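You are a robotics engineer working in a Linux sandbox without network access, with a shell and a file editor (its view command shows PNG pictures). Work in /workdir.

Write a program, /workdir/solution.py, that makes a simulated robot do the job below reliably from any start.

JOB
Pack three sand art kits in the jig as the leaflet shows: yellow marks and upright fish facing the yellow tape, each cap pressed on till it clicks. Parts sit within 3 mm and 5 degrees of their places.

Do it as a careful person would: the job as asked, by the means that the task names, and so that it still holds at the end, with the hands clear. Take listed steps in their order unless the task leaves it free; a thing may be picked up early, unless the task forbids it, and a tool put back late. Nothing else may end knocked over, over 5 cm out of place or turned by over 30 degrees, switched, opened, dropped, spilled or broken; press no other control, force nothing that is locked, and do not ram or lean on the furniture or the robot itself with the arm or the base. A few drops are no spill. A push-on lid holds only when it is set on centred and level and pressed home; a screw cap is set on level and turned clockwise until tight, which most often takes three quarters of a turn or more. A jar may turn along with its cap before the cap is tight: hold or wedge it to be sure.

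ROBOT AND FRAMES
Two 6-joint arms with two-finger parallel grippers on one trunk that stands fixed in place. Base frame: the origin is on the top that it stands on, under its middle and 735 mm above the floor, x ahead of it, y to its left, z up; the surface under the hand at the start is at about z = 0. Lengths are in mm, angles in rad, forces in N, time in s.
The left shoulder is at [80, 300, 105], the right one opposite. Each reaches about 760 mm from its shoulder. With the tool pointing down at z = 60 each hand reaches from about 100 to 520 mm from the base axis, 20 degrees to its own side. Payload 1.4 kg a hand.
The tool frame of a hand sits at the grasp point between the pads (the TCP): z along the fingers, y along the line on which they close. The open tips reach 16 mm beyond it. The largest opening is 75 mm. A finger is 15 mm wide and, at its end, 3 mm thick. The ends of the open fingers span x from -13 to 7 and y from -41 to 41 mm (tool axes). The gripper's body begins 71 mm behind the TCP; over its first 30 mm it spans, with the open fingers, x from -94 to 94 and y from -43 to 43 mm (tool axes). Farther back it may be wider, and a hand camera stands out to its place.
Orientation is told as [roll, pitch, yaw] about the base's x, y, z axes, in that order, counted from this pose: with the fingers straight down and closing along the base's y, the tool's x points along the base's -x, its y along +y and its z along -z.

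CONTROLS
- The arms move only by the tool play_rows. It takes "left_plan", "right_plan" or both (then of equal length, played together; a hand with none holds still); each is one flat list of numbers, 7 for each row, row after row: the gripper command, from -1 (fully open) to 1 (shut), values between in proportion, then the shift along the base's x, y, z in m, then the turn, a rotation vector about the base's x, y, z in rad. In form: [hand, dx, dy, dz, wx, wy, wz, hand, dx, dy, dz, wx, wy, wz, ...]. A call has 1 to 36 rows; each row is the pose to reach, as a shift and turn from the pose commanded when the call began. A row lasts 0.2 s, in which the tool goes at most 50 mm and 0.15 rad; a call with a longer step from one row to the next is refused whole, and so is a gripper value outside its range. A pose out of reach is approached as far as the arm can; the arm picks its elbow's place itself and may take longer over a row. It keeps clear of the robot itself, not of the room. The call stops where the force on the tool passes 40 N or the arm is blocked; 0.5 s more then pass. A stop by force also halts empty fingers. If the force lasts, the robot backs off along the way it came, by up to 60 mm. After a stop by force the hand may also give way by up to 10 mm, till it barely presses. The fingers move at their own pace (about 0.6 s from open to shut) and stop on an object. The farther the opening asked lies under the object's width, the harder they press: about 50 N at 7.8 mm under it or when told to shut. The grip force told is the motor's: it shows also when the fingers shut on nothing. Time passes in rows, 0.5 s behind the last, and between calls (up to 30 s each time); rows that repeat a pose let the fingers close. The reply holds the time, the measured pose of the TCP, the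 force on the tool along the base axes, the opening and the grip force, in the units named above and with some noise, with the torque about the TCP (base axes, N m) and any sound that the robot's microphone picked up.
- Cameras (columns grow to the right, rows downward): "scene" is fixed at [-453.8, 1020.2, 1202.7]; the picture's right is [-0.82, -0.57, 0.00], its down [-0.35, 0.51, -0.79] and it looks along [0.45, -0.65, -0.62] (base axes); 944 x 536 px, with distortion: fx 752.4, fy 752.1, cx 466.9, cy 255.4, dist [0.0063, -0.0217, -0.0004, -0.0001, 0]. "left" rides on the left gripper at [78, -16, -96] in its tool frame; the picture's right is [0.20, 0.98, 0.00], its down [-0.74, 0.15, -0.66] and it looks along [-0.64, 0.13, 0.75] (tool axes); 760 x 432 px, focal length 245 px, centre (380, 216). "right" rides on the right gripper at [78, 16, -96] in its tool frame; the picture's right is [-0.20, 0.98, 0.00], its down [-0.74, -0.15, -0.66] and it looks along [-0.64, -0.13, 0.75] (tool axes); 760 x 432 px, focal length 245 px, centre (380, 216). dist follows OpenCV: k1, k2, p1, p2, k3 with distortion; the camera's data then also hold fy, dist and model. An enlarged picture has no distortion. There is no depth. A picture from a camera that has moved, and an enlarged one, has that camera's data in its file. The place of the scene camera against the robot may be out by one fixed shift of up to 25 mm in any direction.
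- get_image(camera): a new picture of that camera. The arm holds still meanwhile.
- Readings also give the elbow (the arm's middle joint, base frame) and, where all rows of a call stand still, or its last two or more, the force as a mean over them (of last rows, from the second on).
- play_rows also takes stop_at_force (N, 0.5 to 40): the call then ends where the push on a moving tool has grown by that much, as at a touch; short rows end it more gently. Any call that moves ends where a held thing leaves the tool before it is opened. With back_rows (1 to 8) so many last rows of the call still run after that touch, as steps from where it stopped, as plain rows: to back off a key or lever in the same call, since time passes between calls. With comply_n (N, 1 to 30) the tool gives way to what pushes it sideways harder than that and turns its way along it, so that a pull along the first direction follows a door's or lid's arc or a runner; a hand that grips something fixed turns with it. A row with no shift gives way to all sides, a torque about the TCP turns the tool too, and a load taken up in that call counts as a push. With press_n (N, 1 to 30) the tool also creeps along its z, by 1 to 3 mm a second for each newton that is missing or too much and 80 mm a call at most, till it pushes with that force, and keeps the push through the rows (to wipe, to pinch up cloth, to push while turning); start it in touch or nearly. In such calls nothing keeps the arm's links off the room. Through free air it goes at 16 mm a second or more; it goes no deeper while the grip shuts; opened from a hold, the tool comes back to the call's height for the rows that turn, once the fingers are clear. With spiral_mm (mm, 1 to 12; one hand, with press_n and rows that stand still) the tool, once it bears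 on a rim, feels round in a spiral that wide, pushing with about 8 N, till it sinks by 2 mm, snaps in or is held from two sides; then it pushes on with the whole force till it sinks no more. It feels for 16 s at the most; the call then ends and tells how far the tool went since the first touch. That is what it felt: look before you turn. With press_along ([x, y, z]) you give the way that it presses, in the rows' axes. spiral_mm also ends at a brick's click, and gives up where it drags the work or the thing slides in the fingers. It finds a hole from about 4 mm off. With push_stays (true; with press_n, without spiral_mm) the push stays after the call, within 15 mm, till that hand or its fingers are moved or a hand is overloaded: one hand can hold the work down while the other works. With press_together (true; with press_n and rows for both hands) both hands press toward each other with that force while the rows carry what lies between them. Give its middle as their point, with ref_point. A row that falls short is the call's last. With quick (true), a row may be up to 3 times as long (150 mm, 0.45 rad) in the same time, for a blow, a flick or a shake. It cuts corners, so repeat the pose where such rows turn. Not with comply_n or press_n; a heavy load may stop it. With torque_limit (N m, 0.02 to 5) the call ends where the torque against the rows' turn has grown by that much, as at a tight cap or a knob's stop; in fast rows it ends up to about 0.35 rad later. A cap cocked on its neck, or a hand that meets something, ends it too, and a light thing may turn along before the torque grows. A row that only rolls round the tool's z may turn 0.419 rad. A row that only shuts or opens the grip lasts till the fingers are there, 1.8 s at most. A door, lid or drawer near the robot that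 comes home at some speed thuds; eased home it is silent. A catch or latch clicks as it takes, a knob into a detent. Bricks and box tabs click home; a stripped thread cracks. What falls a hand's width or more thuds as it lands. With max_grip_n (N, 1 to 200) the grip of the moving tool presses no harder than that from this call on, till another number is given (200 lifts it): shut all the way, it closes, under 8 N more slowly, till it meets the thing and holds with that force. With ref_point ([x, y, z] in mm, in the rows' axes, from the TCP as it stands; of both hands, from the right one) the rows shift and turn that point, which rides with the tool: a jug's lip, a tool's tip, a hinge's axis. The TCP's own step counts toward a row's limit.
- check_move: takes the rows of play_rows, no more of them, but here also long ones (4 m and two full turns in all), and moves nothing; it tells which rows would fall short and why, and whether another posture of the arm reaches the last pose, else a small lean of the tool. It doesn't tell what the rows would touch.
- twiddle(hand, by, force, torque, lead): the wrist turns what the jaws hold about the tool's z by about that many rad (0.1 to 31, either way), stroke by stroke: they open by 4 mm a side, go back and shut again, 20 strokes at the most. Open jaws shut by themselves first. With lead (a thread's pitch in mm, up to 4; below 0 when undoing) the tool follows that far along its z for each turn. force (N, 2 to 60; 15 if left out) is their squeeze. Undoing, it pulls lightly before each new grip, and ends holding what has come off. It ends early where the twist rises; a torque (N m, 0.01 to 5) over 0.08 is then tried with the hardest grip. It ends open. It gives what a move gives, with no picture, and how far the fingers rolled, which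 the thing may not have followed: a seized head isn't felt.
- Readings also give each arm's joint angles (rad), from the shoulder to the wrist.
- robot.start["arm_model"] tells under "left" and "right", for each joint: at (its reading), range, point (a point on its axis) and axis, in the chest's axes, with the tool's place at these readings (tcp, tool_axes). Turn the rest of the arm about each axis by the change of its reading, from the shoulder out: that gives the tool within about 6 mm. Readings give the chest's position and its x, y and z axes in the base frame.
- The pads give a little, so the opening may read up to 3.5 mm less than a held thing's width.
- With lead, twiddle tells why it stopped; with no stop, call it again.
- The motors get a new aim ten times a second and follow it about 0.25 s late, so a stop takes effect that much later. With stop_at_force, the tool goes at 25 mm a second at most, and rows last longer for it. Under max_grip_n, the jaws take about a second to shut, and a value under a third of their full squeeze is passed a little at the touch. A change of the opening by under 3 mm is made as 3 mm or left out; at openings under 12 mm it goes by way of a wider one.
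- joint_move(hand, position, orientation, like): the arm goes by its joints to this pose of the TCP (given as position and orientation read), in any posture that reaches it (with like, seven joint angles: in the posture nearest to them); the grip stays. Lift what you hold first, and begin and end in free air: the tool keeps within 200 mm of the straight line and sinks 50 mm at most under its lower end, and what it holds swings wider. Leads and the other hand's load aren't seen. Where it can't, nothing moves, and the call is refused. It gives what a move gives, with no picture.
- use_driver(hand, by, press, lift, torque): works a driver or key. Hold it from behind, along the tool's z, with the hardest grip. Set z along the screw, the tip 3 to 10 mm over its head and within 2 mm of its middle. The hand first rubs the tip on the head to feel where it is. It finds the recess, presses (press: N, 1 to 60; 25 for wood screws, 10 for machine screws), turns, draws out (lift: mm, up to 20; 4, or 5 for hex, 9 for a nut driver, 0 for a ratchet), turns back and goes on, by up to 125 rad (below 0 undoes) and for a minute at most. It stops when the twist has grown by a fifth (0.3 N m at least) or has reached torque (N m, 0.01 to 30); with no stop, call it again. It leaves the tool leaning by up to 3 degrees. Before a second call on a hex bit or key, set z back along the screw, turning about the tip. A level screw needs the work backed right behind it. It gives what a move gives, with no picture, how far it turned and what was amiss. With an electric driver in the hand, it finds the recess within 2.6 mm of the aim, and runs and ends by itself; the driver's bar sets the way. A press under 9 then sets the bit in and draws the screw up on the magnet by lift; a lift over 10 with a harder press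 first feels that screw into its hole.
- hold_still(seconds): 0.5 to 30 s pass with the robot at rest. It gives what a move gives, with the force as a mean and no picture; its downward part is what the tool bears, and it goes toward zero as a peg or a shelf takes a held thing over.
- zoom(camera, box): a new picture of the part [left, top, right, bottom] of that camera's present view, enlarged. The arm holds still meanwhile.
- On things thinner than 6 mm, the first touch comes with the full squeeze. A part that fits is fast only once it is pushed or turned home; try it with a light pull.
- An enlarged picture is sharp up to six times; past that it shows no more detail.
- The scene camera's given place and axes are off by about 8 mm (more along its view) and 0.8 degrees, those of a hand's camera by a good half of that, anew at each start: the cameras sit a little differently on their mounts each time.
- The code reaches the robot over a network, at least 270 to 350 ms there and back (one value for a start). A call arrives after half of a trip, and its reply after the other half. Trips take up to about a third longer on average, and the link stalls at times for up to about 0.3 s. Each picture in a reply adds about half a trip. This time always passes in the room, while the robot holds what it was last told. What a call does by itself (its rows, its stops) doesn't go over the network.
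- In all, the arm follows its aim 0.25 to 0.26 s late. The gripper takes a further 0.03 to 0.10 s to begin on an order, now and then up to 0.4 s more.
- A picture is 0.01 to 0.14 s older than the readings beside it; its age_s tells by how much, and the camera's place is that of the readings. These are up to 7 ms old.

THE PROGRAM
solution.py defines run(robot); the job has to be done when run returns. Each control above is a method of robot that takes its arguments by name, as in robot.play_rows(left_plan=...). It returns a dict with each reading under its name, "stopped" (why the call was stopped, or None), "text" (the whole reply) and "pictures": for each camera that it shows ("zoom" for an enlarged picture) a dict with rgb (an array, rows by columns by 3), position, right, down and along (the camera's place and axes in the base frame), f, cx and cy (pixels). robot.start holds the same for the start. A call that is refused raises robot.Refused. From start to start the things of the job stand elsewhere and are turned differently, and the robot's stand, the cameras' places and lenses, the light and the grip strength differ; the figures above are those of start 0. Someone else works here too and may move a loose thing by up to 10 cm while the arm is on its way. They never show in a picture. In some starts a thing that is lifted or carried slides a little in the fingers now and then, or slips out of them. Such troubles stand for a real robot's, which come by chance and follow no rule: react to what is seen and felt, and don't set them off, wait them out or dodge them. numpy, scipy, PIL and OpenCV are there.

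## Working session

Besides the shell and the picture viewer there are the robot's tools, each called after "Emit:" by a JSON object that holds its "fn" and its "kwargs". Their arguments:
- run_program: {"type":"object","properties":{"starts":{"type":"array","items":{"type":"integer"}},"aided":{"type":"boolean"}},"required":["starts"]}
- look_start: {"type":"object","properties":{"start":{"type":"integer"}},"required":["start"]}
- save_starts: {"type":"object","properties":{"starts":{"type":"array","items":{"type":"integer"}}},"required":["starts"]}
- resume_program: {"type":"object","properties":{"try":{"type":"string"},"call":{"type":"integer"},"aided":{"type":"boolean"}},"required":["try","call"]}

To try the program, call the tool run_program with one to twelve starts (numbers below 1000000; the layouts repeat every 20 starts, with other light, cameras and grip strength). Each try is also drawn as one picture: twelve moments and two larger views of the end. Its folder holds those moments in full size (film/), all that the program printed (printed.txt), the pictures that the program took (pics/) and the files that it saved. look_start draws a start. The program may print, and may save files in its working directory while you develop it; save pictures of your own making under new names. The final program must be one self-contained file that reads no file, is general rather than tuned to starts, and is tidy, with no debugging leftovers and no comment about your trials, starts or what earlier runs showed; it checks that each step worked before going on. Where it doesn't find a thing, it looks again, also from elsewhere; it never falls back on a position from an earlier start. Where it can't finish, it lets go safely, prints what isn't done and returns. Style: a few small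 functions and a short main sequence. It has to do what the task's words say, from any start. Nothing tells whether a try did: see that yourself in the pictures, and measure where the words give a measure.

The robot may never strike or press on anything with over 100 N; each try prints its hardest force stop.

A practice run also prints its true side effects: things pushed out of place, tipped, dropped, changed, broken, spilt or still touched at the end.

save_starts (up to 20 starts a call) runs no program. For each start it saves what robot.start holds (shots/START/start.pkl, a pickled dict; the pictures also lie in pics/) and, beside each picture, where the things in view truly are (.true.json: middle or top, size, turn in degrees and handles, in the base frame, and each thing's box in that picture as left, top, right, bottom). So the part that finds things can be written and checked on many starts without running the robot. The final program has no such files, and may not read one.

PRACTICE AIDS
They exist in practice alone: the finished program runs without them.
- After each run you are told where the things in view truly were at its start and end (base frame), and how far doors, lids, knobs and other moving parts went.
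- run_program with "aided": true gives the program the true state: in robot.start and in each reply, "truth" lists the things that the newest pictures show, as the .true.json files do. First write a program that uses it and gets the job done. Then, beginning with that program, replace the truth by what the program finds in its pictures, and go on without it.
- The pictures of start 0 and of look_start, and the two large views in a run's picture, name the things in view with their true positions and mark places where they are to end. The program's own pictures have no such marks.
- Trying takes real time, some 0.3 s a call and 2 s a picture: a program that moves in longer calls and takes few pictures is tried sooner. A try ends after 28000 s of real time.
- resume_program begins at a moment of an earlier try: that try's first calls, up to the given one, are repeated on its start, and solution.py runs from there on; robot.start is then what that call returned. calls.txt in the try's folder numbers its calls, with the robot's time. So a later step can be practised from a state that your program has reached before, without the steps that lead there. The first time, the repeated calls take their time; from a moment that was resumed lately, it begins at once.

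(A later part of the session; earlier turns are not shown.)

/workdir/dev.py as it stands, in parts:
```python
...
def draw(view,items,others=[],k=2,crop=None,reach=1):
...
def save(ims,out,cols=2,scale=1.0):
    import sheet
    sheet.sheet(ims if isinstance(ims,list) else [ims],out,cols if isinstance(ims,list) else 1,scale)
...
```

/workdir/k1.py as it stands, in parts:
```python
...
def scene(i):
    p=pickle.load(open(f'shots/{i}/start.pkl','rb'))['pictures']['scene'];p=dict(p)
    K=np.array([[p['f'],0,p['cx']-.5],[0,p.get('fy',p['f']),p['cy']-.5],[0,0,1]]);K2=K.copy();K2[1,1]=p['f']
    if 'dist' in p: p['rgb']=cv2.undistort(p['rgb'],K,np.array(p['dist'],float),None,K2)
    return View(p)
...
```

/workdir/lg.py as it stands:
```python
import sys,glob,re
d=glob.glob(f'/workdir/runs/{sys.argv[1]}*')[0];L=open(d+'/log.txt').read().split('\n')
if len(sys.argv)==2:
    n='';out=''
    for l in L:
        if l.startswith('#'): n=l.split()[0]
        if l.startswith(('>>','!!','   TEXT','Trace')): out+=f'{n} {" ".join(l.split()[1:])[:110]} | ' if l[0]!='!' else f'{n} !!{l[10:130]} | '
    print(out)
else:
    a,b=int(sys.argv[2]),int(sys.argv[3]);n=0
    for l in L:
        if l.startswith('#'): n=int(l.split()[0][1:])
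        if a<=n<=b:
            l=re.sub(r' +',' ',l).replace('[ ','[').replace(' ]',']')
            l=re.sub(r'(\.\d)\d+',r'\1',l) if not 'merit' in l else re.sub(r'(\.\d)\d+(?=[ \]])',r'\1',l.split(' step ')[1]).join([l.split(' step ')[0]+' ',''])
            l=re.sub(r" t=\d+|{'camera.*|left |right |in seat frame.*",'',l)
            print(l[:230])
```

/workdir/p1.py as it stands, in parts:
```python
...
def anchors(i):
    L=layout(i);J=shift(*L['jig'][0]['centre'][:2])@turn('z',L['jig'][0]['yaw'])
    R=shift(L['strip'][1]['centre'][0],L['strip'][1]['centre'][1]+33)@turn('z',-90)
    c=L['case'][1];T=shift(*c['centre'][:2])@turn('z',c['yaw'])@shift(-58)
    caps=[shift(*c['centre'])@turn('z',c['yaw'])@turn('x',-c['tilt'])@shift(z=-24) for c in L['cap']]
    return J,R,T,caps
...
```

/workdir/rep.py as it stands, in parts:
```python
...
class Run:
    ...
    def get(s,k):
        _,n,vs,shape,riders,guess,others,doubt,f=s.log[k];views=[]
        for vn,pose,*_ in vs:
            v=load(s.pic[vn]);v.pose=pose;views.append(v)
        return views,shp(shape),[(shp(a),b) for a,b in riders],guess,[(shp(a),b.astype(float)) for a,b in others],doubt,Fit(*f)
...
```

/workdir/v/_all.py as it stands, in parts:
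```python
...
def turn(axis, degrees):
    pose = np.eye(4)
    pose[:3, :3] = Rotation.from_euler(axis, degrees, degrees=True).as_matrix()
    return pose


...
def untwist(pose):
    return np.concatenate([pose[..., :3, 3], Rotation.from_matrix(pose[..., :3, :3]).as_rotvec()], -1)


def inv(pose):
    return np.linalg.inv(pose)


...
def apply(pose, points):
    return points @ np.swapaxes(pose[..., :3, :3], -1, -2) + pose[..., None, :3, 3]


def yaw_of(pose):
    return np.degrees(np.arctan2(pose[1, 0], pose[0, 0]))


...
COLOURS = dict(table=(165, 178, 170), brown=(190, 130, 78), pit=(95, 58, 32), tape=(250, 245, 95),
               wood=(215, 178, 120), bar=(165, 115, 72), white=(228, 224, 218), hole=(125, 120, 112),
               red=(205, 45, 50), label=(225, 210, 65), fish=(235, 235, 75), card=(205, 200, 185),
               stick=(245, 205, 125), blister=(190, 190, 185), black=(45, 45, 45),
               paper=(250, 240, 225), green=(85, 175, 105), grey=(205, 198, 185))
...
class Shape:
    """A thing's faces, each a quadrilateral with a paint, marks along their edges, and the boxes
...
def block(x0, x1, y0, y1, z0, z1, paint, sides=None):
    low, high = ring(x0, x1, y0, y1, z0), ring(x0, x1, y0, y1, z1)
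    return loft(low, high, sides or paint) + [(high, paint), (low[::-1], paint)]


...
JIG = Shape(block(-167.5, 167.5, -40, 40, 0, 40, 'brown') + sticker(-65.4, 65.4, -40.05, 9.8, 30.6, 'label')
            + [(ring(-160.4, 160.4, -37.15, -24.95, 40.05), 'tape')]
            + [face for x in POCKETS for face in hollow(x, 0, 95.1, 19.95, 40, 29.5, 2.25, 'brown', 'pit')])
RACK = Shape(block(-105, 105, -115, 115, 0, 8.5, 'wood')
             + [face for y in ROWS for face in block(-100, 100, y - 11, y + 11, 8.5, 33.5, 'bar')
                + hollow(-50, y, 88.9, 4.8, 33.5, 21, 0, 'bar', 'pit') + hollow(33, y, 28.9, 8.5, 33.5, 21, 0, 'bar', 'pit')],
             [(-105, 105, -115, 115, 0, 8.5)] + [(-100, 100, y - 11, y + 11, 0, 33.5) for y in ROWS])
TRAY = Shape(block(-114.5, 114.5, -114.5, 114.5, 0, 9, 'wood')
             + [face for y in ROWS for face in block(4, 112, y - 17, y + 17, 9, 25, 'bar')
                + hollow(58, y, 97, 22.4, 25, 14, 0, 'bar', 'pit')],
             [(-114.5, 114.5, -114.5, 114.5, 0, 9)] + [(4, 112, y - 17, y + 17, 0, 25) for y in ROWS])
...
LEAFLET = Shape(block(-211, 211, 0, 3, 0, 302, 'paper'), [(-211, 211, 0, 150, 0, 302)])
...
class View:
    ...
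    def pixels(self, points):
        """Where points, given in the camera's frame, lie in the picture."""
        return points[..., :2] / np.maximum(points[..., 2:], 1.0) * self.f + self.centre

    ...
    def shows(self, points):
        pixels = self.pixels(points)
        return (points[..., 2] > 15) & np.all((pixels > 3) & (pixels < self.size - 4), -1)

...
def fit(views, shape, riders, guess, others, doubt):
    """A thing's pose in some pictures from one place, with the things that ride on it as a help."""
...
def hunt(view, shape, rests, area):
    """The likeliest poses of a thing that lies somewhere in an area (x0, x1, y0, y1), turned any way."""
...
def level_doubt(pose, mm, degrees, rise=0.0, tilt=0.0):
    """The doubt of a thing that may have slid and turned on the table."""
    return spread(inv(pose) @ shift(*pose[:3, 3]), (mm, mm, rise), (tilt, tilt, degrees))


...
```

View /workdir/start0/pics/000_scene.png

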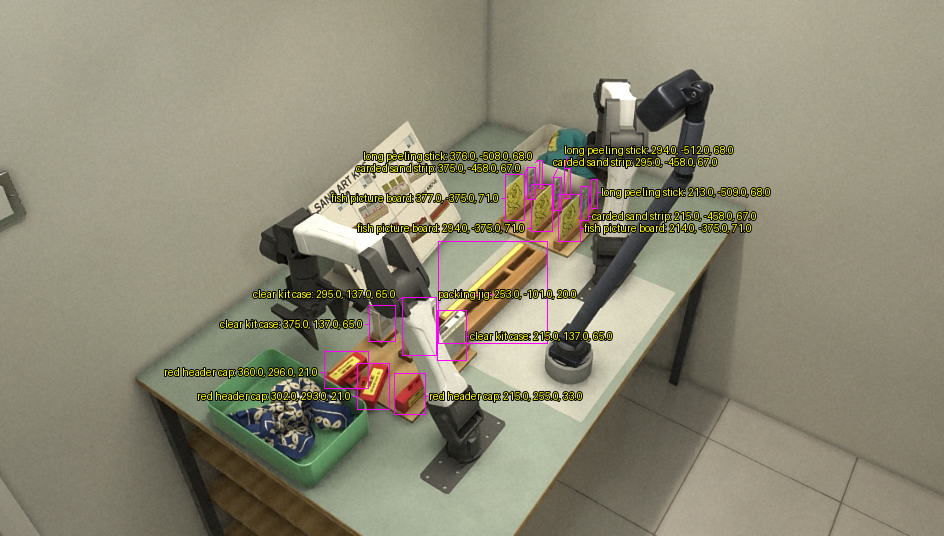

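```bash
cd /workdir && ls -ld --time-style=full-iso runs/* | cut -c30-; ls -l --time-style=full-iso runs/010_start10 runs/010_start4 | cut -c25-; cat dev.py; python lg.py 010_start10; df -h /workdir | tail -1
```

```text
 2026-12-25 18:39:07.596976408 +0000 runs/002_start10
 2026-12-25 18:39:39.196977740 +0000 runs/003_start10
 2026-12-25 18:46:30.476995087 +0000 runs/004_start10
 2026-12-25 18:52:37.129010552 +0000 runs/005_start10
 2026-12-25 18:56:47.397021108 +0000 runs/006_start10
 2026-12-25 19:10:32.597055914 +0000 runs/007_start10
 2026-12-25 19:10:36.585056082 +0000 runs/007_start30
 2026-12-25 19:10:30.165055811 +0000 runs/007_start31
 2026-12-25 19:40:03.929130626 +0000 runs/008_start0
 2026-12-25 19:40:03.385130603 +0000 runs/008_start1
 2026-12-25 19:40:04.173130636 +0000 runs/008_start5
 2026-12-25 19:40:03.941130626 +0000 runs/008_start7
 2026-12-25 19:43:17.133138775 +0000 runs/009_start10
 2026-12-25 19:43:16.729138758 +0000 runs/009_start4
 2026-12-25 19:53:07.001163654 +0000 runs/010_start10
 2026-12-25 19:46:10.293146078 +0000 runs/010_start4


    8677 1970-01-01 00:00:00.000000000 +0000 calls.txt
    4096 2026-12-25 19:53:06.801163646 +0000 film
 1382751 1970-01-01 00:00:00.000000000 +0000 film.png
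 2650702 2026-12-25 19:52:47.509162832 +0000 log.pkl
   72653 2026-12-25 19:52:47.373162826 +0000 log.txt
   12288 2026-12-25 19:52:43.623912373 +0000 pics
    1137 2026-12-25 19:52:47.373162826 +0000 printed.txt
   65109 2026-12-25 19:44:47.940416838 +0000 solution.py



     756 1970-01-01 00:00:00.000000000 +0000 calls.txt
    4096 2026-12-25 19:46:10.241146076 +0000 film
 1118483 1970-01-01 00:00:00.000000000 +0000 film.png
  682196 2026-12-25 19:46:03.709145800 +0000 log.pkl
    8934 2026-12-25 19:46:03.689145800 +0000 log.txt
    4096 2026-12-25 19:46:00.468223094 +0000 pics
     819 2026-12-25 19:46:03.689145800 +0000 printed.txt
   65109 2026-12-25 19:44:48.282015522 +0000 solution.py
import json, glob, pickle, time, os
from PIL import Image
_src=''.join(open(f).read() for f in sorted(glob.glob('/workdir/src/[a-z]_*.py')))
open('/workdir/v/_all.py','w').write(_src)
exec(compile(_src,'/workdir/v/_all.py','exec'))
np.set_printoptions(precision=2,suppress=True,linewidth=200)
def load(f):
    f=f.replace('.png','')
    p=json.load(open(f+'.json')); p['rgb']=np.array(Image.open(f+'.png').convert('RGB'))
    return View(p)
def draw(view,items,others=[],k=2,crop=None,reach=1):
    im=cv2.resize(view.rgb.astype(np.uint8),None,fx=k,fy=k,interpolation=cv2.INTER_CUBIC)
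    for i,(shape,pose) in enumerate(items):
        m,n,c=outline(view,shape,pose,others+[x for j,x in enumerate(items) if j!=i],reach,3000)
        px=(view.pixels(apply(inv(view.pose)@pose,m))+0.5)*k-0.5
        col=[(0,255,255),(255,0,255),(0,255,0),(0,80,255)][i%4]
        for p in px: cv2.circle(im,tuple((p*16).astype(int)),10,col,-1,cv2.LINE_AA,4)
    if crop: im=im[crop[1]*k:crop[3]*k,crop[0]*k:crop[2]*k]
    return im
def save(ims,out,cols=2,scale=1.0):
    import sheet
    sheet.sheet(ims if isinstance(ims,list) else [ims],out,cols if isinstance(ims,list) else 1,scale)
def camdoubt(view,pose,mm=8,deg=3):
    return spread(inv(pose)@view.pose,mm,deg)
def camerr(view,true,est):
    """true camera pose relative to the read one, in base axes"""
    C=true@inv(est)@view.pose
    return np.r_[C[:3,3]-view.pose[:3,3],np.degrees(Rotation.from_matrix(C[:3,:3]@view.pose[:3,:3].T).as_rotvec())]
def rectify(view,pose,x0,x1,y0,y1,k,grid=10):
    """picture of the plane z=0 of pose"""
    X,Y=np.meshgrid(np.arange(x0,x1,1/k),np.arange(y1,y0,-1/k))
    P=np.stack([X,Y,0*X],-1).reshape(-1,3)
    px=view.pixels(apply(inv(view.pose)@pose,P)).reshape(X.shape+(2,))
    im=cv2.remap(view.rgb,px.astype(np.float32),None,cv2.INTER_CUBIC).clip(0,255).astype(np.uint8)
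    for x in np.arange(np.ceil(x0/grid)*grid,x1,grid):
        u=int(round((x-x0)*k));cv2.line(im,(u,0),(u,8),(0,0,255),1);cv2.putText(im,'%g'%x,(u-8,20),0,0.35,(0,0,255))
        for y in np.arange(np.ceil(y0/grid)*grid,y1,grid):
            v=int(round((y1-y)*k));cv2.circle(im,(u,v),1,(0,0,255),-1)
    for y in np.arange(np.ceil(y0/grid)*grid,y1,grid):
        v=int(round((y1-y)*k));cv2.putText(im,'%g'%y,(2,v+4),0,0.35,(0,0,255))
    return im
def param_fit(make,par,free,shots,iters=4,sig=1.5,others=None,quiet=False):
    """make(par,view)->faces ; shots: list of [views,guess,doubt]"""
    par=dict(par);p0=dict(par);poses=[]
    for k,(vs,T,D) in enumerate(shots):
        P,s=fit(vs[:1],Shape(make(par,vs[0])),T,others(k) if others else [],D);poses.append(P)
    for it in range(iters):
        nf=len(free);N=nf+6*len(shots);data=[]
        for k,(vs,T,D) in enumerate(shots):
            for v in vs:
                S=Shape(make(par,v));Q=S.quads
                A=Q.reshape(-1,3);B=np.roll(Q,-1,1).reshape(-1,3)
                dQ=[]
                for n in free:
                    q=dict(par);q[n]+=0.01;dQ.append((np.array([x for x,_ in make(q,v)],float)-Q)/0.01)
                dQ=np.array(dQ);dA=dQ.reshape(len(free),-1,3);dB=np.roll(dQ,-1,2).reshape(len(free),-1,3)
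                e=outline(v,S,poses[k],others(k) if others else [],1,900)
                if not len(e[0]): continue
                sl,pl,st=edge_offsets(v,poses[k],e)
                m=e[0];d=B-A;t=np.clip(((m[:,None]-A)*d).sum(2)/((d*d).sum(1)+1e-9),0,1)
                dist=np.linalg.norm(A+t[...,None]*d-m[:,None],axis=2);j=dist.argmin(1);t=t[np.arange(len(j)),j][:,None]
                dm=dA[:,j]*(1-t)+dB[:,j]*t
                J=np.zeros((len(m),N));J[:,:nf]=np.einsum('fnc,nc->nf',dm,sl[:,:3]);J[:,nf+6*k:nf+6*k+6]=sl
                data.append((J,pl,st))
        J,pl,st=map(np.concatenate,zip(*data))
        H0=np.zeros((N,N));g0=np.zeros(N)
        for i,n in enumerate(free): H0[i,i]=1/sig**2;g0[i]=H0[i,i]*(par[n]-p0[n])
        for k,(vs,T,D) in enumerate(shots):
            s=slice(nf+6*k,nf+6*k+6);H0[s,s]=inv(D@D.T+np.diag([1e-6]*3+[1e-10]*3));g0[s]=H0[s,s]@untwist(inv(T)@poses[k])
        x=np.zeros(N)
        for w in np.repeat((3,2.5,2,1.5) if it==0 else (2,1.5,1.2,1) if it<iters-1 else (1.2,1,.8),3):
            W=st*np.exp(-.5*((pl-(J@x)[:,None])/w)**2);tot=W.sum(1)+1e-9;aim=(W*pl).sum(1)/tot;tr=tot/(tot+.15)/1.5**2
            H=J.T*tr@J+H0;x=np.linalg.solve(H,J.T@(tr*aim)-g0)
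        for i,n in enumerate(free): par[n]+=x[i]
        for k in range(len(shots)): poses[k]=poses[k]@twist(x[nf+6*k:nf+6*k+6])
    sd=np.sqrt(np.diag(inv(H)))
    print(' '.join(f'{n}={par[n]:.2f}({sd[i]:.2f})' for i,n in enumerate(free)),'rms',np.sqrt((tr*(aim-J@x)**2).sum()/tr.sum()))
    if not quiet:
      for k,(vs,T,D) in enumerate(shots):
        S=Shape(make(par,vs[0]));print(k,round(float(agreement(vs[0],poses[k][None],outline(vs[0],S,poses[k],others(k) if others else [],2,300),2)[0]),2),camerr(vs[0],T,poses[k]))
    return par,poses
def moved(faces,x=0,y=0,z=0): return [(np.array(q)+[x,y,z],p) for q,p in faces]
R3='runs/003_start10/pics/';R4='runs/004_start10/pics/';R6='runs/006_start10/pics/'
def shot(names,T,mm=8,deg=3):
    vs=[load(n) for n in names];return [vs,T,camdoubt(vs[0],T,mm,deg)]
 survey | #60 take left case CASE[356. 140. 11.] 31 | #74 put left case | #92 take right case CASE[196. 139. 11.] 83 | #99 !! a case is not where it was | #101 take left case CASE[197. 139. 11.] 19 | #115 put left case | #133 take right case CASE[277. 140. 11.] 84 | #147 put right case | #163 take right board BOARD[ 283. -373. 12.] 232 | #176 put right board | #192 take right board BOARD[ 363. -372. 12.] 233 | #205 put right board | #223 take left board BOARD[ 203. -374. 12.] 21 | #237 put left board | #255 take right strip STRIP[ 364. -455. 12.] 109 | #269 put right strip | #285 take right strip STRIP[ 203. -457. 12.] 5 | #299 put right strip | #339 !! a strip would not go in | #339 put right strip | #379 !! a strip would not go in | #379 put right strip | #419 !! a strip would not go in | #419 (most recent call last): | 
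/dev/vda        252G  2.0G   80G   3% /
```

```bash
cd /workdir && export OMP_NUM_THREADS=1 OPENBLAS_NUM_THREADS=1 && cat > m1.py <<'E'
import sys,re,glob,numpy as np,collections
for run in sys.argv[1:]:
  for d in sorted(glob.glob(f'/workdir/runs/{run}*')):
    S=collections.defaultdict(list);step='survey'
    for l in open(d+'/log.txt'):
        if l.startswith('>>'): step=l.split()[1]
        m=re.match(r'    fit\[(\d+)\] (\w+) merit (\S+) n (\d+)',l)
        if m: S[m[2],step].append((float(m[3]),int(m[1]),int(m[4])))
    for k,v in sorted(S.items()):
        a=np.array([x[0] for x in v]);print(d[-11:],*k,len(v),'q10/50/90',np.quantile(a,[.1,.5,.9]).round(2),'worst',[(i,m,n) for m,i,n in sorted(v)[:4]])
E
python m1.py 010_start10
```

```text
010_start10 BOARD put 15 q10/50/90 [0.51 0.58 0.62] worst [(553, 0.49, 300), (545, 0.5, 300), (507, 0.52, 300), (518, 0.53, 52)]
010_start10 BOARD take 9 q10/50/90 [0.4  0.48 0.57] worst [(579, 0.36, 300), (484, 0.41, 300), (527, 0.44, 300), (576, 0.47, 296)]
010_start10 CASE put 67 q10/50/90 [0.25 0.41 0.6 ] worst [(732, 0.11, 300), (862, 0.16, 300), (840, 0.2, 300), (829, 0.21, 300)]
010_start10 CASE take 11 q10/50/90 [0.24 0.35 0.43] worst [(374, 0.14, 300), (390, 0.24, 300), (435, 0.3, 300), (387, 0.33, 300)]
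010_start10 JIG put 23 q10/50/90 [0.6  0.69 0.79] worst [(609, 0.58, 300), (421, 0.59, 300), (407, 0.6, 300), (411, 0.6, 300)]
010_start10 JIG survey 7 q10/50/90 [0.65 0.72 0.75] worst [(312, 0.64, 300), (282, 0.65, 300), (245, 0.71, 300), (228, 0.72, 300)]
010_start10 JIG take 5 q10/50/90 [0.64 0.66 0.66] worst [(617, 0.63, 153), (476, 0.65, 244), (320, 0.66, 232), (381, 0.66, 300)]
010_start10 RACK put 6 q10/50/90 [0.52 0.68 0.7 ] worst [(398, 0.5, 217), (422, 0.54, 300), (679, 0.68, 300), (744, 0.68, 300)]
010_start10 RACK survey 6 q10/50/90 [0.4  0.48 0.77] worst [(197, 0.39, 300), (308, 0.4, 300), (300, 0.44, 300), (166, 0.52, 300)]
010_start10 RACK take 2 q10/50/90 [0.46 0.48 0.51] worst [(618, 0.45, 300), (571, 0.52, 300)]
010_start10 STRIP put 41 q10/50/90 [0.24 0.52 0.62] worst [(681, 0.02, 123), (815, 0.17, 261), (811, 0.18, 115), (819, 0.21, 247)]
010_start10 STRIP take 6 q10/50/90 [0.38 0.44 0.54] worst [(671, 0.33, 300), (620, 0.43, 238), (623, 0.43, 248), (626, 0.44, 283)]
010_start10 TRAY put 8 q10/50/90 [0.58 0.64 0.72] worst [(447, 0.57, 104), (493, 0.58, 202), (539, 0.58, 132), (517, 0.62, 143)]
010_start10 TRAY survey 6 q10/50/90 [0.22 0.45 0.55] worst [(283, 0.0, 0), (181, 0.43, 300), (213, 0.43, 300), (289, 0.47, 300)]
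010_start10 TRAY take 4 q10/50/90 [0.52 0.64 0.69] worst [(321, 0.48, 300), (369, 0.63, 300), (382, 0.65, 300), (430, 0.71, 300)]
010_start10 fingers survey 17 q10/50/90 [0.64 0.81 0.87] worst [(214, 0.56, 171), (6, 0.64, 182), (309, 0.64, 180), (314, 0.69, 185)]
```

```bash
cd /workdir && export OMP_NUM_THREADS=1 OPENBLAS_NUM_THREADS=1 && python rep.py 010_start10 374 732 681g 197
```

```text
(no output)
```

View /workdir/v/a.png

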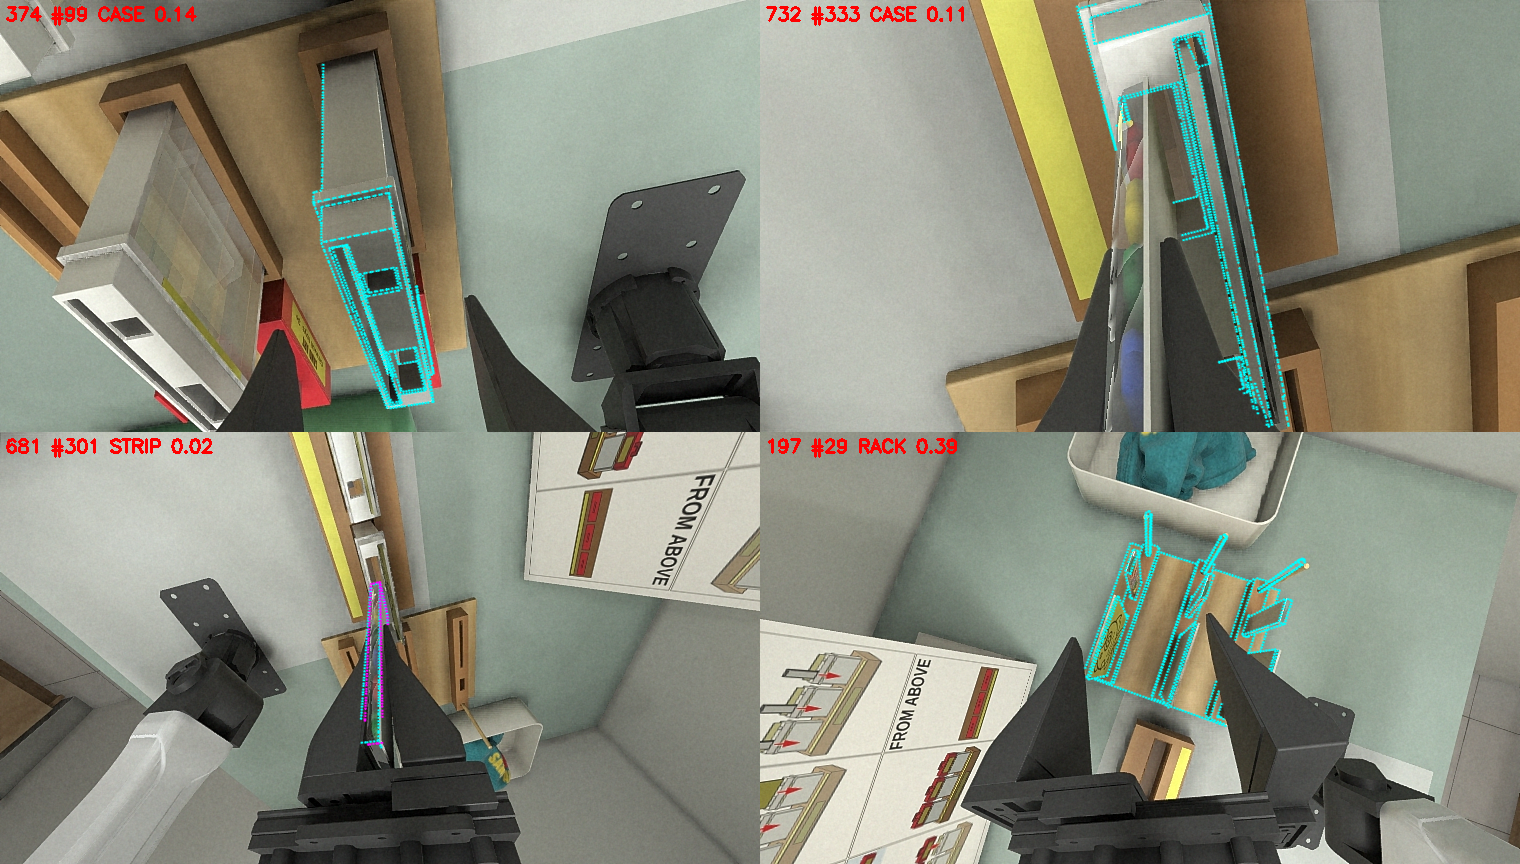

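```bash
cd /workdir && export OMP_NUM_THREADS=1 OPENBLAS_NUM_THREADS=1 && grep -n "STRIP" runs/010_start10/log.txt | cut -c1-60 | head -24; cat > m2.py <<'E'
from rep import *
r=Run('010_start10');ims=[]
for k in map(int,sys.argv[1:]):
    views,shape,riders,g,others,doubt,f=r.get(k);v=views[0]
    px=v.pixels(apply(inv(v.pose)@f.pose,shape.marks));px=px[v.shows(apply(inv(v.pose)@f.pose,shape.marks))]
    c=(px.min(0)+px.max(0))/2;x0=int(np.clip(c[0]-120,0,520));
    ims.append(cv2.resize(v.rgb.astype(np.uint8)[:,x0:x0+240],None,fx=2,fy=2,interpolation=cv2.INTER_CUBIC))
save(ims,'v/a.png',len(ims),1)
E
python m2.py 620 626 671 675
```

```text
461:>> take  right strip STRIP[ 364. -455.   12.] 109 
469:    fit[620] STRIP merit 0.43 n 238 step [ 0.43  0.37 -0
472:    fit[623] STRIP merit 0.43 n 248 step [ 0.39  0.5  -0
475:    fit[626] STRIP merit 0.44 n 283 step [-0.63  0.27  1
486:    fit[636] STRIP merit 0.71 n 106 step [-0.02  0.17 -0
490:    fit[640] STRIP merit 0.45 n 168 step [-0.87  0.3   0
494:    fit[644] STRIP merit 0.37 n 170 step [-0.06  0.04  0
498:    fit[648] STRIP merit 0.37 n 171 step [ 0.06 -0.   -0
514:    fit[659] STRIP merit 0.36 n 23 step [ 0.13  0.5   0.
515:>> take  right strip STRIP[ 203. -457.   12.] 5 
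521:    fit[665] STRIP merit 0.60 n 296 step [ 0.82 -2.57 -0
524:    fit[668] STRIP merit 0.49 n 300 step [ 0.81 -0.41  0
527:    fit[671] STRIP merit 0.33 n 300 step [ 0.77  0.14  1
538:    fit[681] STRIP merit 0.02 n 123 step [ 0.35 -0.03  0
542:    fit[685] STRIP merit 0.43 n 233 step [ 7.39 -0.81  1
546:    fit[689] STRIP merit 0.52 n 259 step [-0.54 -0.    0
550:    fit[693] STRIP merit 0.58 n 260 step [-0.11 -0.09 -0
560:    fit[700] STRIP merit 0.55 n 258 step [-0.07 -0.13 -0
564:    fit[704] STRIP merit 0.51 n 258 step [-0.   -0.02  0
574:    fit[711] STRIP merit 0.59 n 254 step [ 0.07 -0.05  0
578:    fit[715] STRIP merit 0.58 n 258 step [ 0.14 -0.04 -0
588:    fit[722] STRIP merit 0.62 n 253 step [-0.04 -0.06 -0
592:    fit[726] STRIP merit 0.51 n 258 step [-0.2   0.    0
602:    fit[733] STRIP merit 0.64 n 251 step [ 0.29 -0.11  1Traceback (most recent call last):
  File "/workdir/m2.py", line 4, in <module>
    views,shape,riders,g,others,doubt,f=r.get(k);v=views[0]
                                        ~~~~~^^^
  File "/workdir/rep.py", line 12, in get
    _,n,vs,shape,riders,guess,others,doubt,f=s.log[k];views=[]
    ^^^^^^^^^^^^^^^^^^^^^^^^^^^^^^^^^^^^^^^^
ValueError: not enough values to unpack (expected 9, got 3)
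```

```bash
cd /workdir && export OMP_NUM_THREADS=1 OPENBLAS_NUM_THREADS=1 && python m2.py 620 644 668 693
```

```text
(no output)
```

View /workdir/v/a.png

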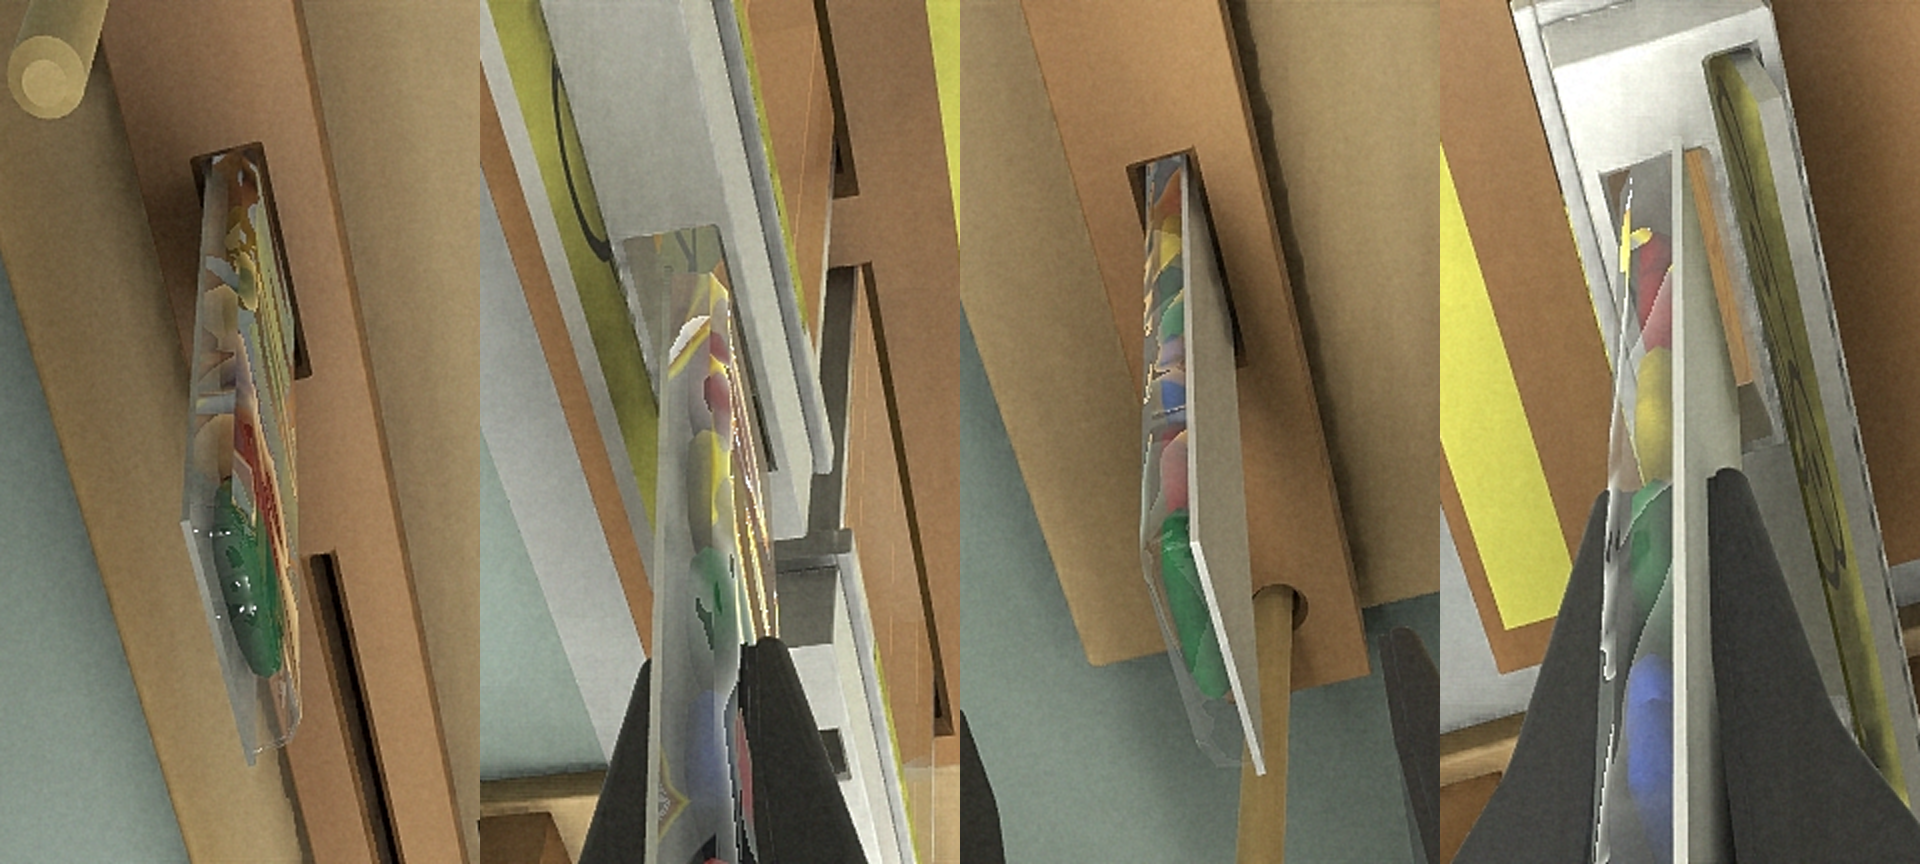

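```bash
cd /workdir && export OMP_NUM_THREADS=1 OPENBLAS_NUM_THREADS=1 && cat > m3.py <<'E'
from rep import *
r=Run('010_start10');ims=[]
COLOURS['blister']=(165,160,145);COLOURS['card']=(190,185,165)
NEW=Shape(block(-12.5,12.5,2,3,0,110,'white','blister white card white'))
for k in (620,623,626,636,640,644,648,665,668,671,681,685,689,693,700):
    views,shape,riders,g,others,doubt,f=r.get(k);v=views[0]
    if k>685:   # guess from the grasp
        g=v.pose@G
    if k==685: G=inv(v.pose)@g
    f2=fit(views,NEW,[],g,others,doubt if k<=685 else r.get(685)[5])
    d=lambda p:untwist(inv(g)@p)*(1,1,1,57,57,57)
    print(k,'old %.2f'%f.merit,d(f.pose).round(1),'new %.2f'%f2.merit,f2.count,d(f2.pose).round(1))
    if k in (620,644,668,685,689,693):
        im=draw(v,[(NEW,f2.pose)],others,k=2);px=v.pixels(apply(inv(v.pose)@f.pose,shape.marks));c=np.median(px,0)*2
        x0=int(np.clip(c[0]-150,0,1220));ims.append(im[:,x0:x0+300])
save(ims,'v/a.png',len(ims),1)
E
python m3.py
```

```text
620 old 0.43 [ 0.4  0.4 -0.4 -0.2  0.5 -2.3] new 0.33 293 [-0.6 -0.4  0.1 -0.3 -0.3  4.2]
623 old 0.43 [ 0.4  0.5 -0.3 -0.1  0.   0. ] new 0.34 300 [-0.6  0.3  0.5 -0.2 -0.1  1.1]
626 old 0.44 [-0.6  0.3  1.3 -0.  -0.2  0.2] new 0.40 300 [-1.3  0.3  1.2  0.   0.   1. ]
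636 old 0.71 [-0.   0.2 -0.1  0.1 -0.1 -0.1] new 0.60 142 [-0.3  0.7 -0.5  0.6  0.4  0.1]
640 old 0.45 [-0.9  0.3  0.3  0.2  0.6  0. ] new 0.42 287 [ 0.8 -0.2 -0.8 -0.2 -0.9  0.8]
644 old 0.37 [-0.1  0.   0.1  0.   0.1  0. ] new 0.41 283 [-0.2 -0.  -0.5 -0.1 -0.2  0.6]
648 old 0.37 [ 0.1 -0.  -0.  -0.  -0.  -0. ] new 0.37 284 [-0.2 -0.  -0.5 -0.1 -0.2  0.4]
665 old 0.60 [ 0.8 -2.6 -0.5 -0.7 -0.1 -2.2] new 0.46 300 [-0.4 -4.8  0.8 -0.2  2.   9.6]
668 old 0.49 [ 0.8 -0.4  0.1 -0.  -0.1 -0.3] new 0.60 298 [ 1.3 -1.  -0.9 -0.1 -0.2  1.5]
671 old 0.33 [ 0.8  0.1  1.1 -0.1  0.2 -0.1] new 0.29 300 [-0.2 -0.1  0.1 -0.  -0.2  1.4]
681 old 0.02 [ 0.3 -0.   0.9  0.3 -1.5  0.4] new 0.13 104 [ 3.1  0.9 -2.   0.8 -2.3  0. ]
685 old 0.43 [ 7.4 -0.8  2.  -0.6 -3.3  0.7] new 0.28 238 [ 5.4 -0.1  0.8  0.1 -4.3  0.2]
689 old 0.52 [ 6.8 -0.7  2.1 -0.5 -2.7  0.8] new 0.51 260 [ 4.6 -0.7  1.1 -0.4 -2.6  0.8]
693 old 0.58 [ 6.8 -0.7  2.1 -0.5 -2.6  0.7] new 0.51 260 [ 4.2 -0.8  0.8 -0.4 -2.8  0.1]
700 old 0.55 [ 6.8 -0.8  1.8 -0.5 -2.4  0.7] new 0.46 272 [-0.5  0.3 -0.8  0.5  1.3  0.6]
```

View /workdir/v/a.png

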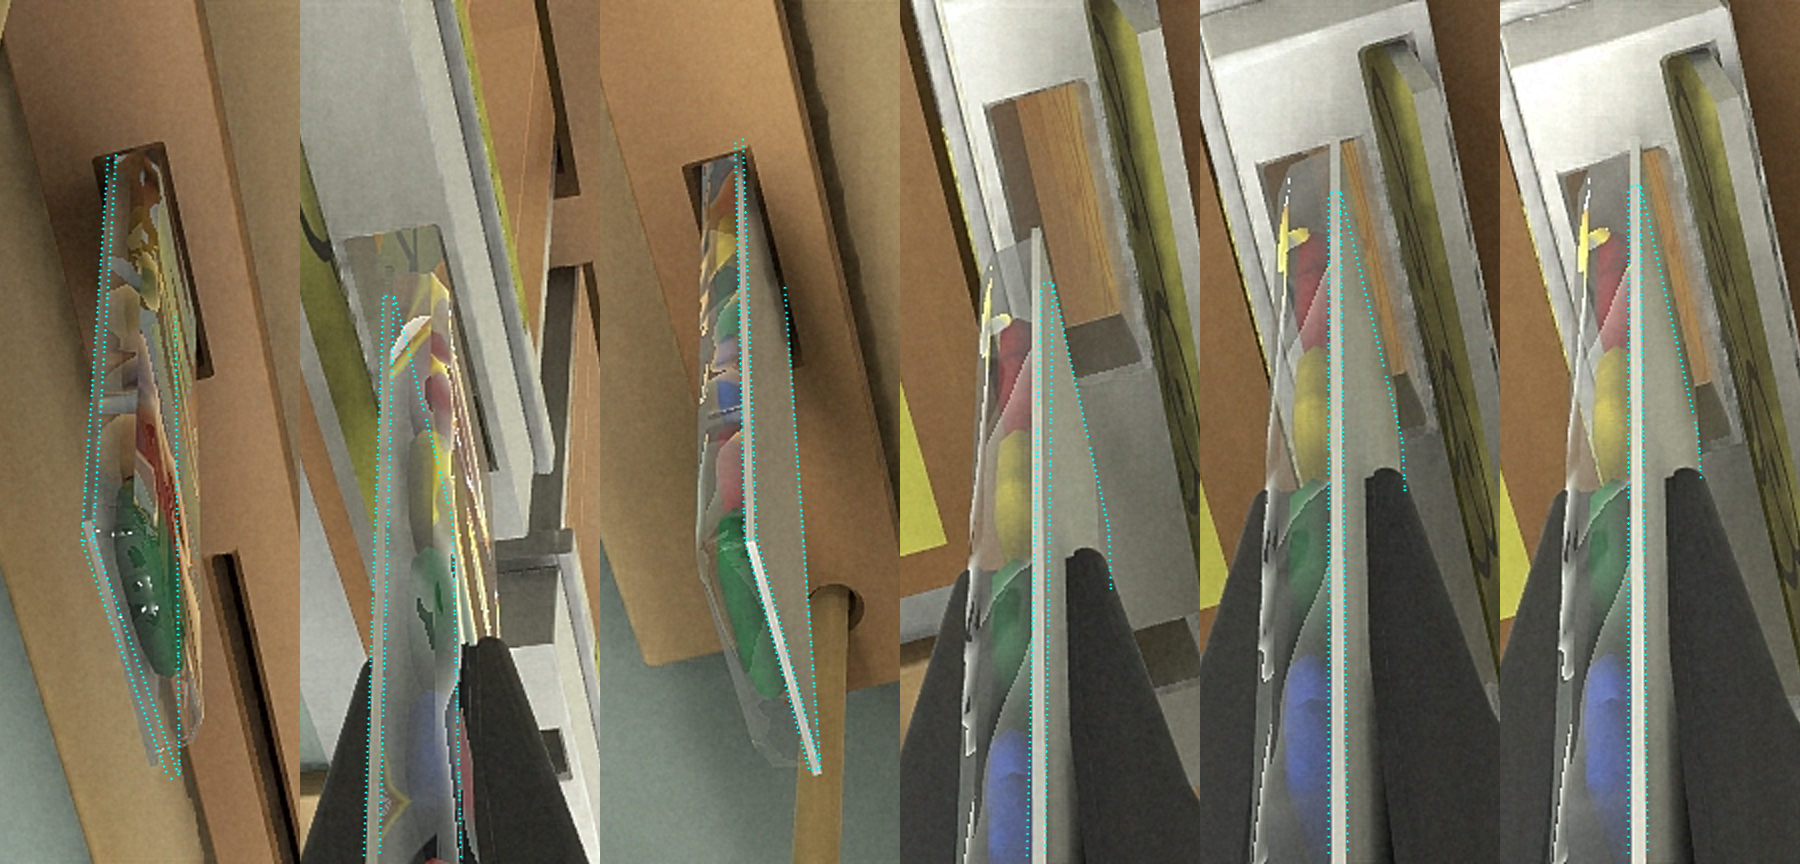

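```bash
cd /workdir && export OMP_NUM_THREADS=1 OPENBLAS_NUM_THREADS=1 && cat > m4.py <<'E'
from k1 import *
for i in range(20):
    v=scene(i);J,R,T,caps=anchors(i)
    rest=turn('x',-30);best=None
    for P in hunt(v,LEAFLET,[rest],(350,600,-500,500)):
        f=fit([v],LEAFLET,[],P,[],level_doubt(P,20,5))
        if best is None or f.merit>best.merit: best=f
    P=best.pose;foot=apply(P,np.array([[-211,0,0],[211,0,0.]]))
    mx=[apply(A,S.marks)[:,0].max() for A,S in((J,JIG),(R,RACK),(T,TRAY))]
    print(i,'%.2f'%best.merit,foot[:,:2].round().tolist(),'max x',np.round(mx),'R',R[:2,3].round(),'T',T[:2,3].round(),'J',J[:2,3].round(),round(yaw_of(J)))
E
python m4.py
```

```text
0 0.41 [[443.0, 17.0], [551.0, -391.0]] max x [296. 410. 410.] R [ 295. -425.] T [295. 195.] J [ 253. -101.] 89
1 0.48 [[425.0, 306.0], [431.0, -116.0]] max x [379. 410. 414.] R [ 295. -175.] T [298. 452.] J [263. 152.] 61
2 0.59 [[521.0, 224.0], [501.0, -198.0]] max x [460. 460. 473.] R [ 345. -175.] T [351. 448.] J [288.  57.] -171
3 0.52 [[467.0, 76.0], [431.0, -345.0]] max x [408. 410. 394.] R [ 295. -425.] T [278. 193.] J [249. -85.] 144
4 0.42 [[400.0, 105.0], [498.0, -305.0]] max x [426. 410. 410.] R [ 295. -425.] T [295. 195.] J [263. -84.] -32
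5 0.29 [[495.0, 304.0], [901.0, 189.0]] max x [315. 410. 410.] R [ 295. -125.] T [295. 495.] J [275. 180.] -90
6 0.52 [[528.0, 104.0], [476.0, -315.0]] max x [435. 410. 410.] R [ 295. -425.] T [295. 195.] J [263. -85.] 168
7 0.30 [[417.0, 186.0], [448.0, -234.0]] max x [433. 410. 417.] R [ 295. -425.] T [293. 210.] J [261. -95.] -166
8 0.46 [[519.0, 109.0], [481.0, -312.0]] max x [371. 410. 423.] R [ 295. -425.] T [303. 205.] J [ 250. -106.] -59
9 0.56 [[450.0, 421.0], [417.0, 0.0]] max x [378. 360. 360.] R [245. -75.] T [245. 545.] J [207. 115.] 172
10 0.58 [[437.0, 112.0], [465.0, -309.0]] max x [315. 410. 410.] R [ 295. -425.] T [295. 195.] J [ 275. -120.] -90
11 0.48 [[503.0, -14.0], [440.0, -431.0]] max x [424. 410. 410.] R [ 295. -425.] T [295. 195.] J [252. -81.] 9
12 0.47 [[476.0, 15.0], [405.0, -401.0]] max x [411. 410. 410.] R [ 295. -425.] T [295. 195.] J [240.   1.] -173
13 0.57 [[510.0, 71.0], [473.0, -349.0]] max x [409. 410. 432.] R [ 295. -425.] T [306. 197.] J [238. -44.] 173
14 0.53 [[503.0, 285.0], [520.0, -137.0]] max x [483. 460. 460.] R [ 345. -175.] T [345. 445.] J [318. 174.] -150
15 0.49 [[470.0, -34.0], [464.0, -456.0]] max x [411. 410. 411.] R [ 295. -425.] T [293. 190.] J [ 251. -104.] 35
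16 0.48 [[480.0, 151.0], [456.0, -270.0]] max x [417. 410. 433.] R [ 295. -425.] T [309. 187.] J [245. -53.] 12
17 0.59 [[465.0, 142.0], [464.0, -280.0]] max x [410. 410. 421.] R [ 295. -425.] T [303. 198.] J [238. -22.] -10
18 0.45 [[441.0, 71.0], [452.0, -351.0]] max x [410. 410. 410.] R [ 295. -425.] T [295. 195.] J [ 238. -103.] 11
19 0.49 [[476.0, 234.0], [398.0, -180.0]] max x [422. 410. 411.] R [ 295. -425.] T [295. 203.] J [251. -25.] 172
```

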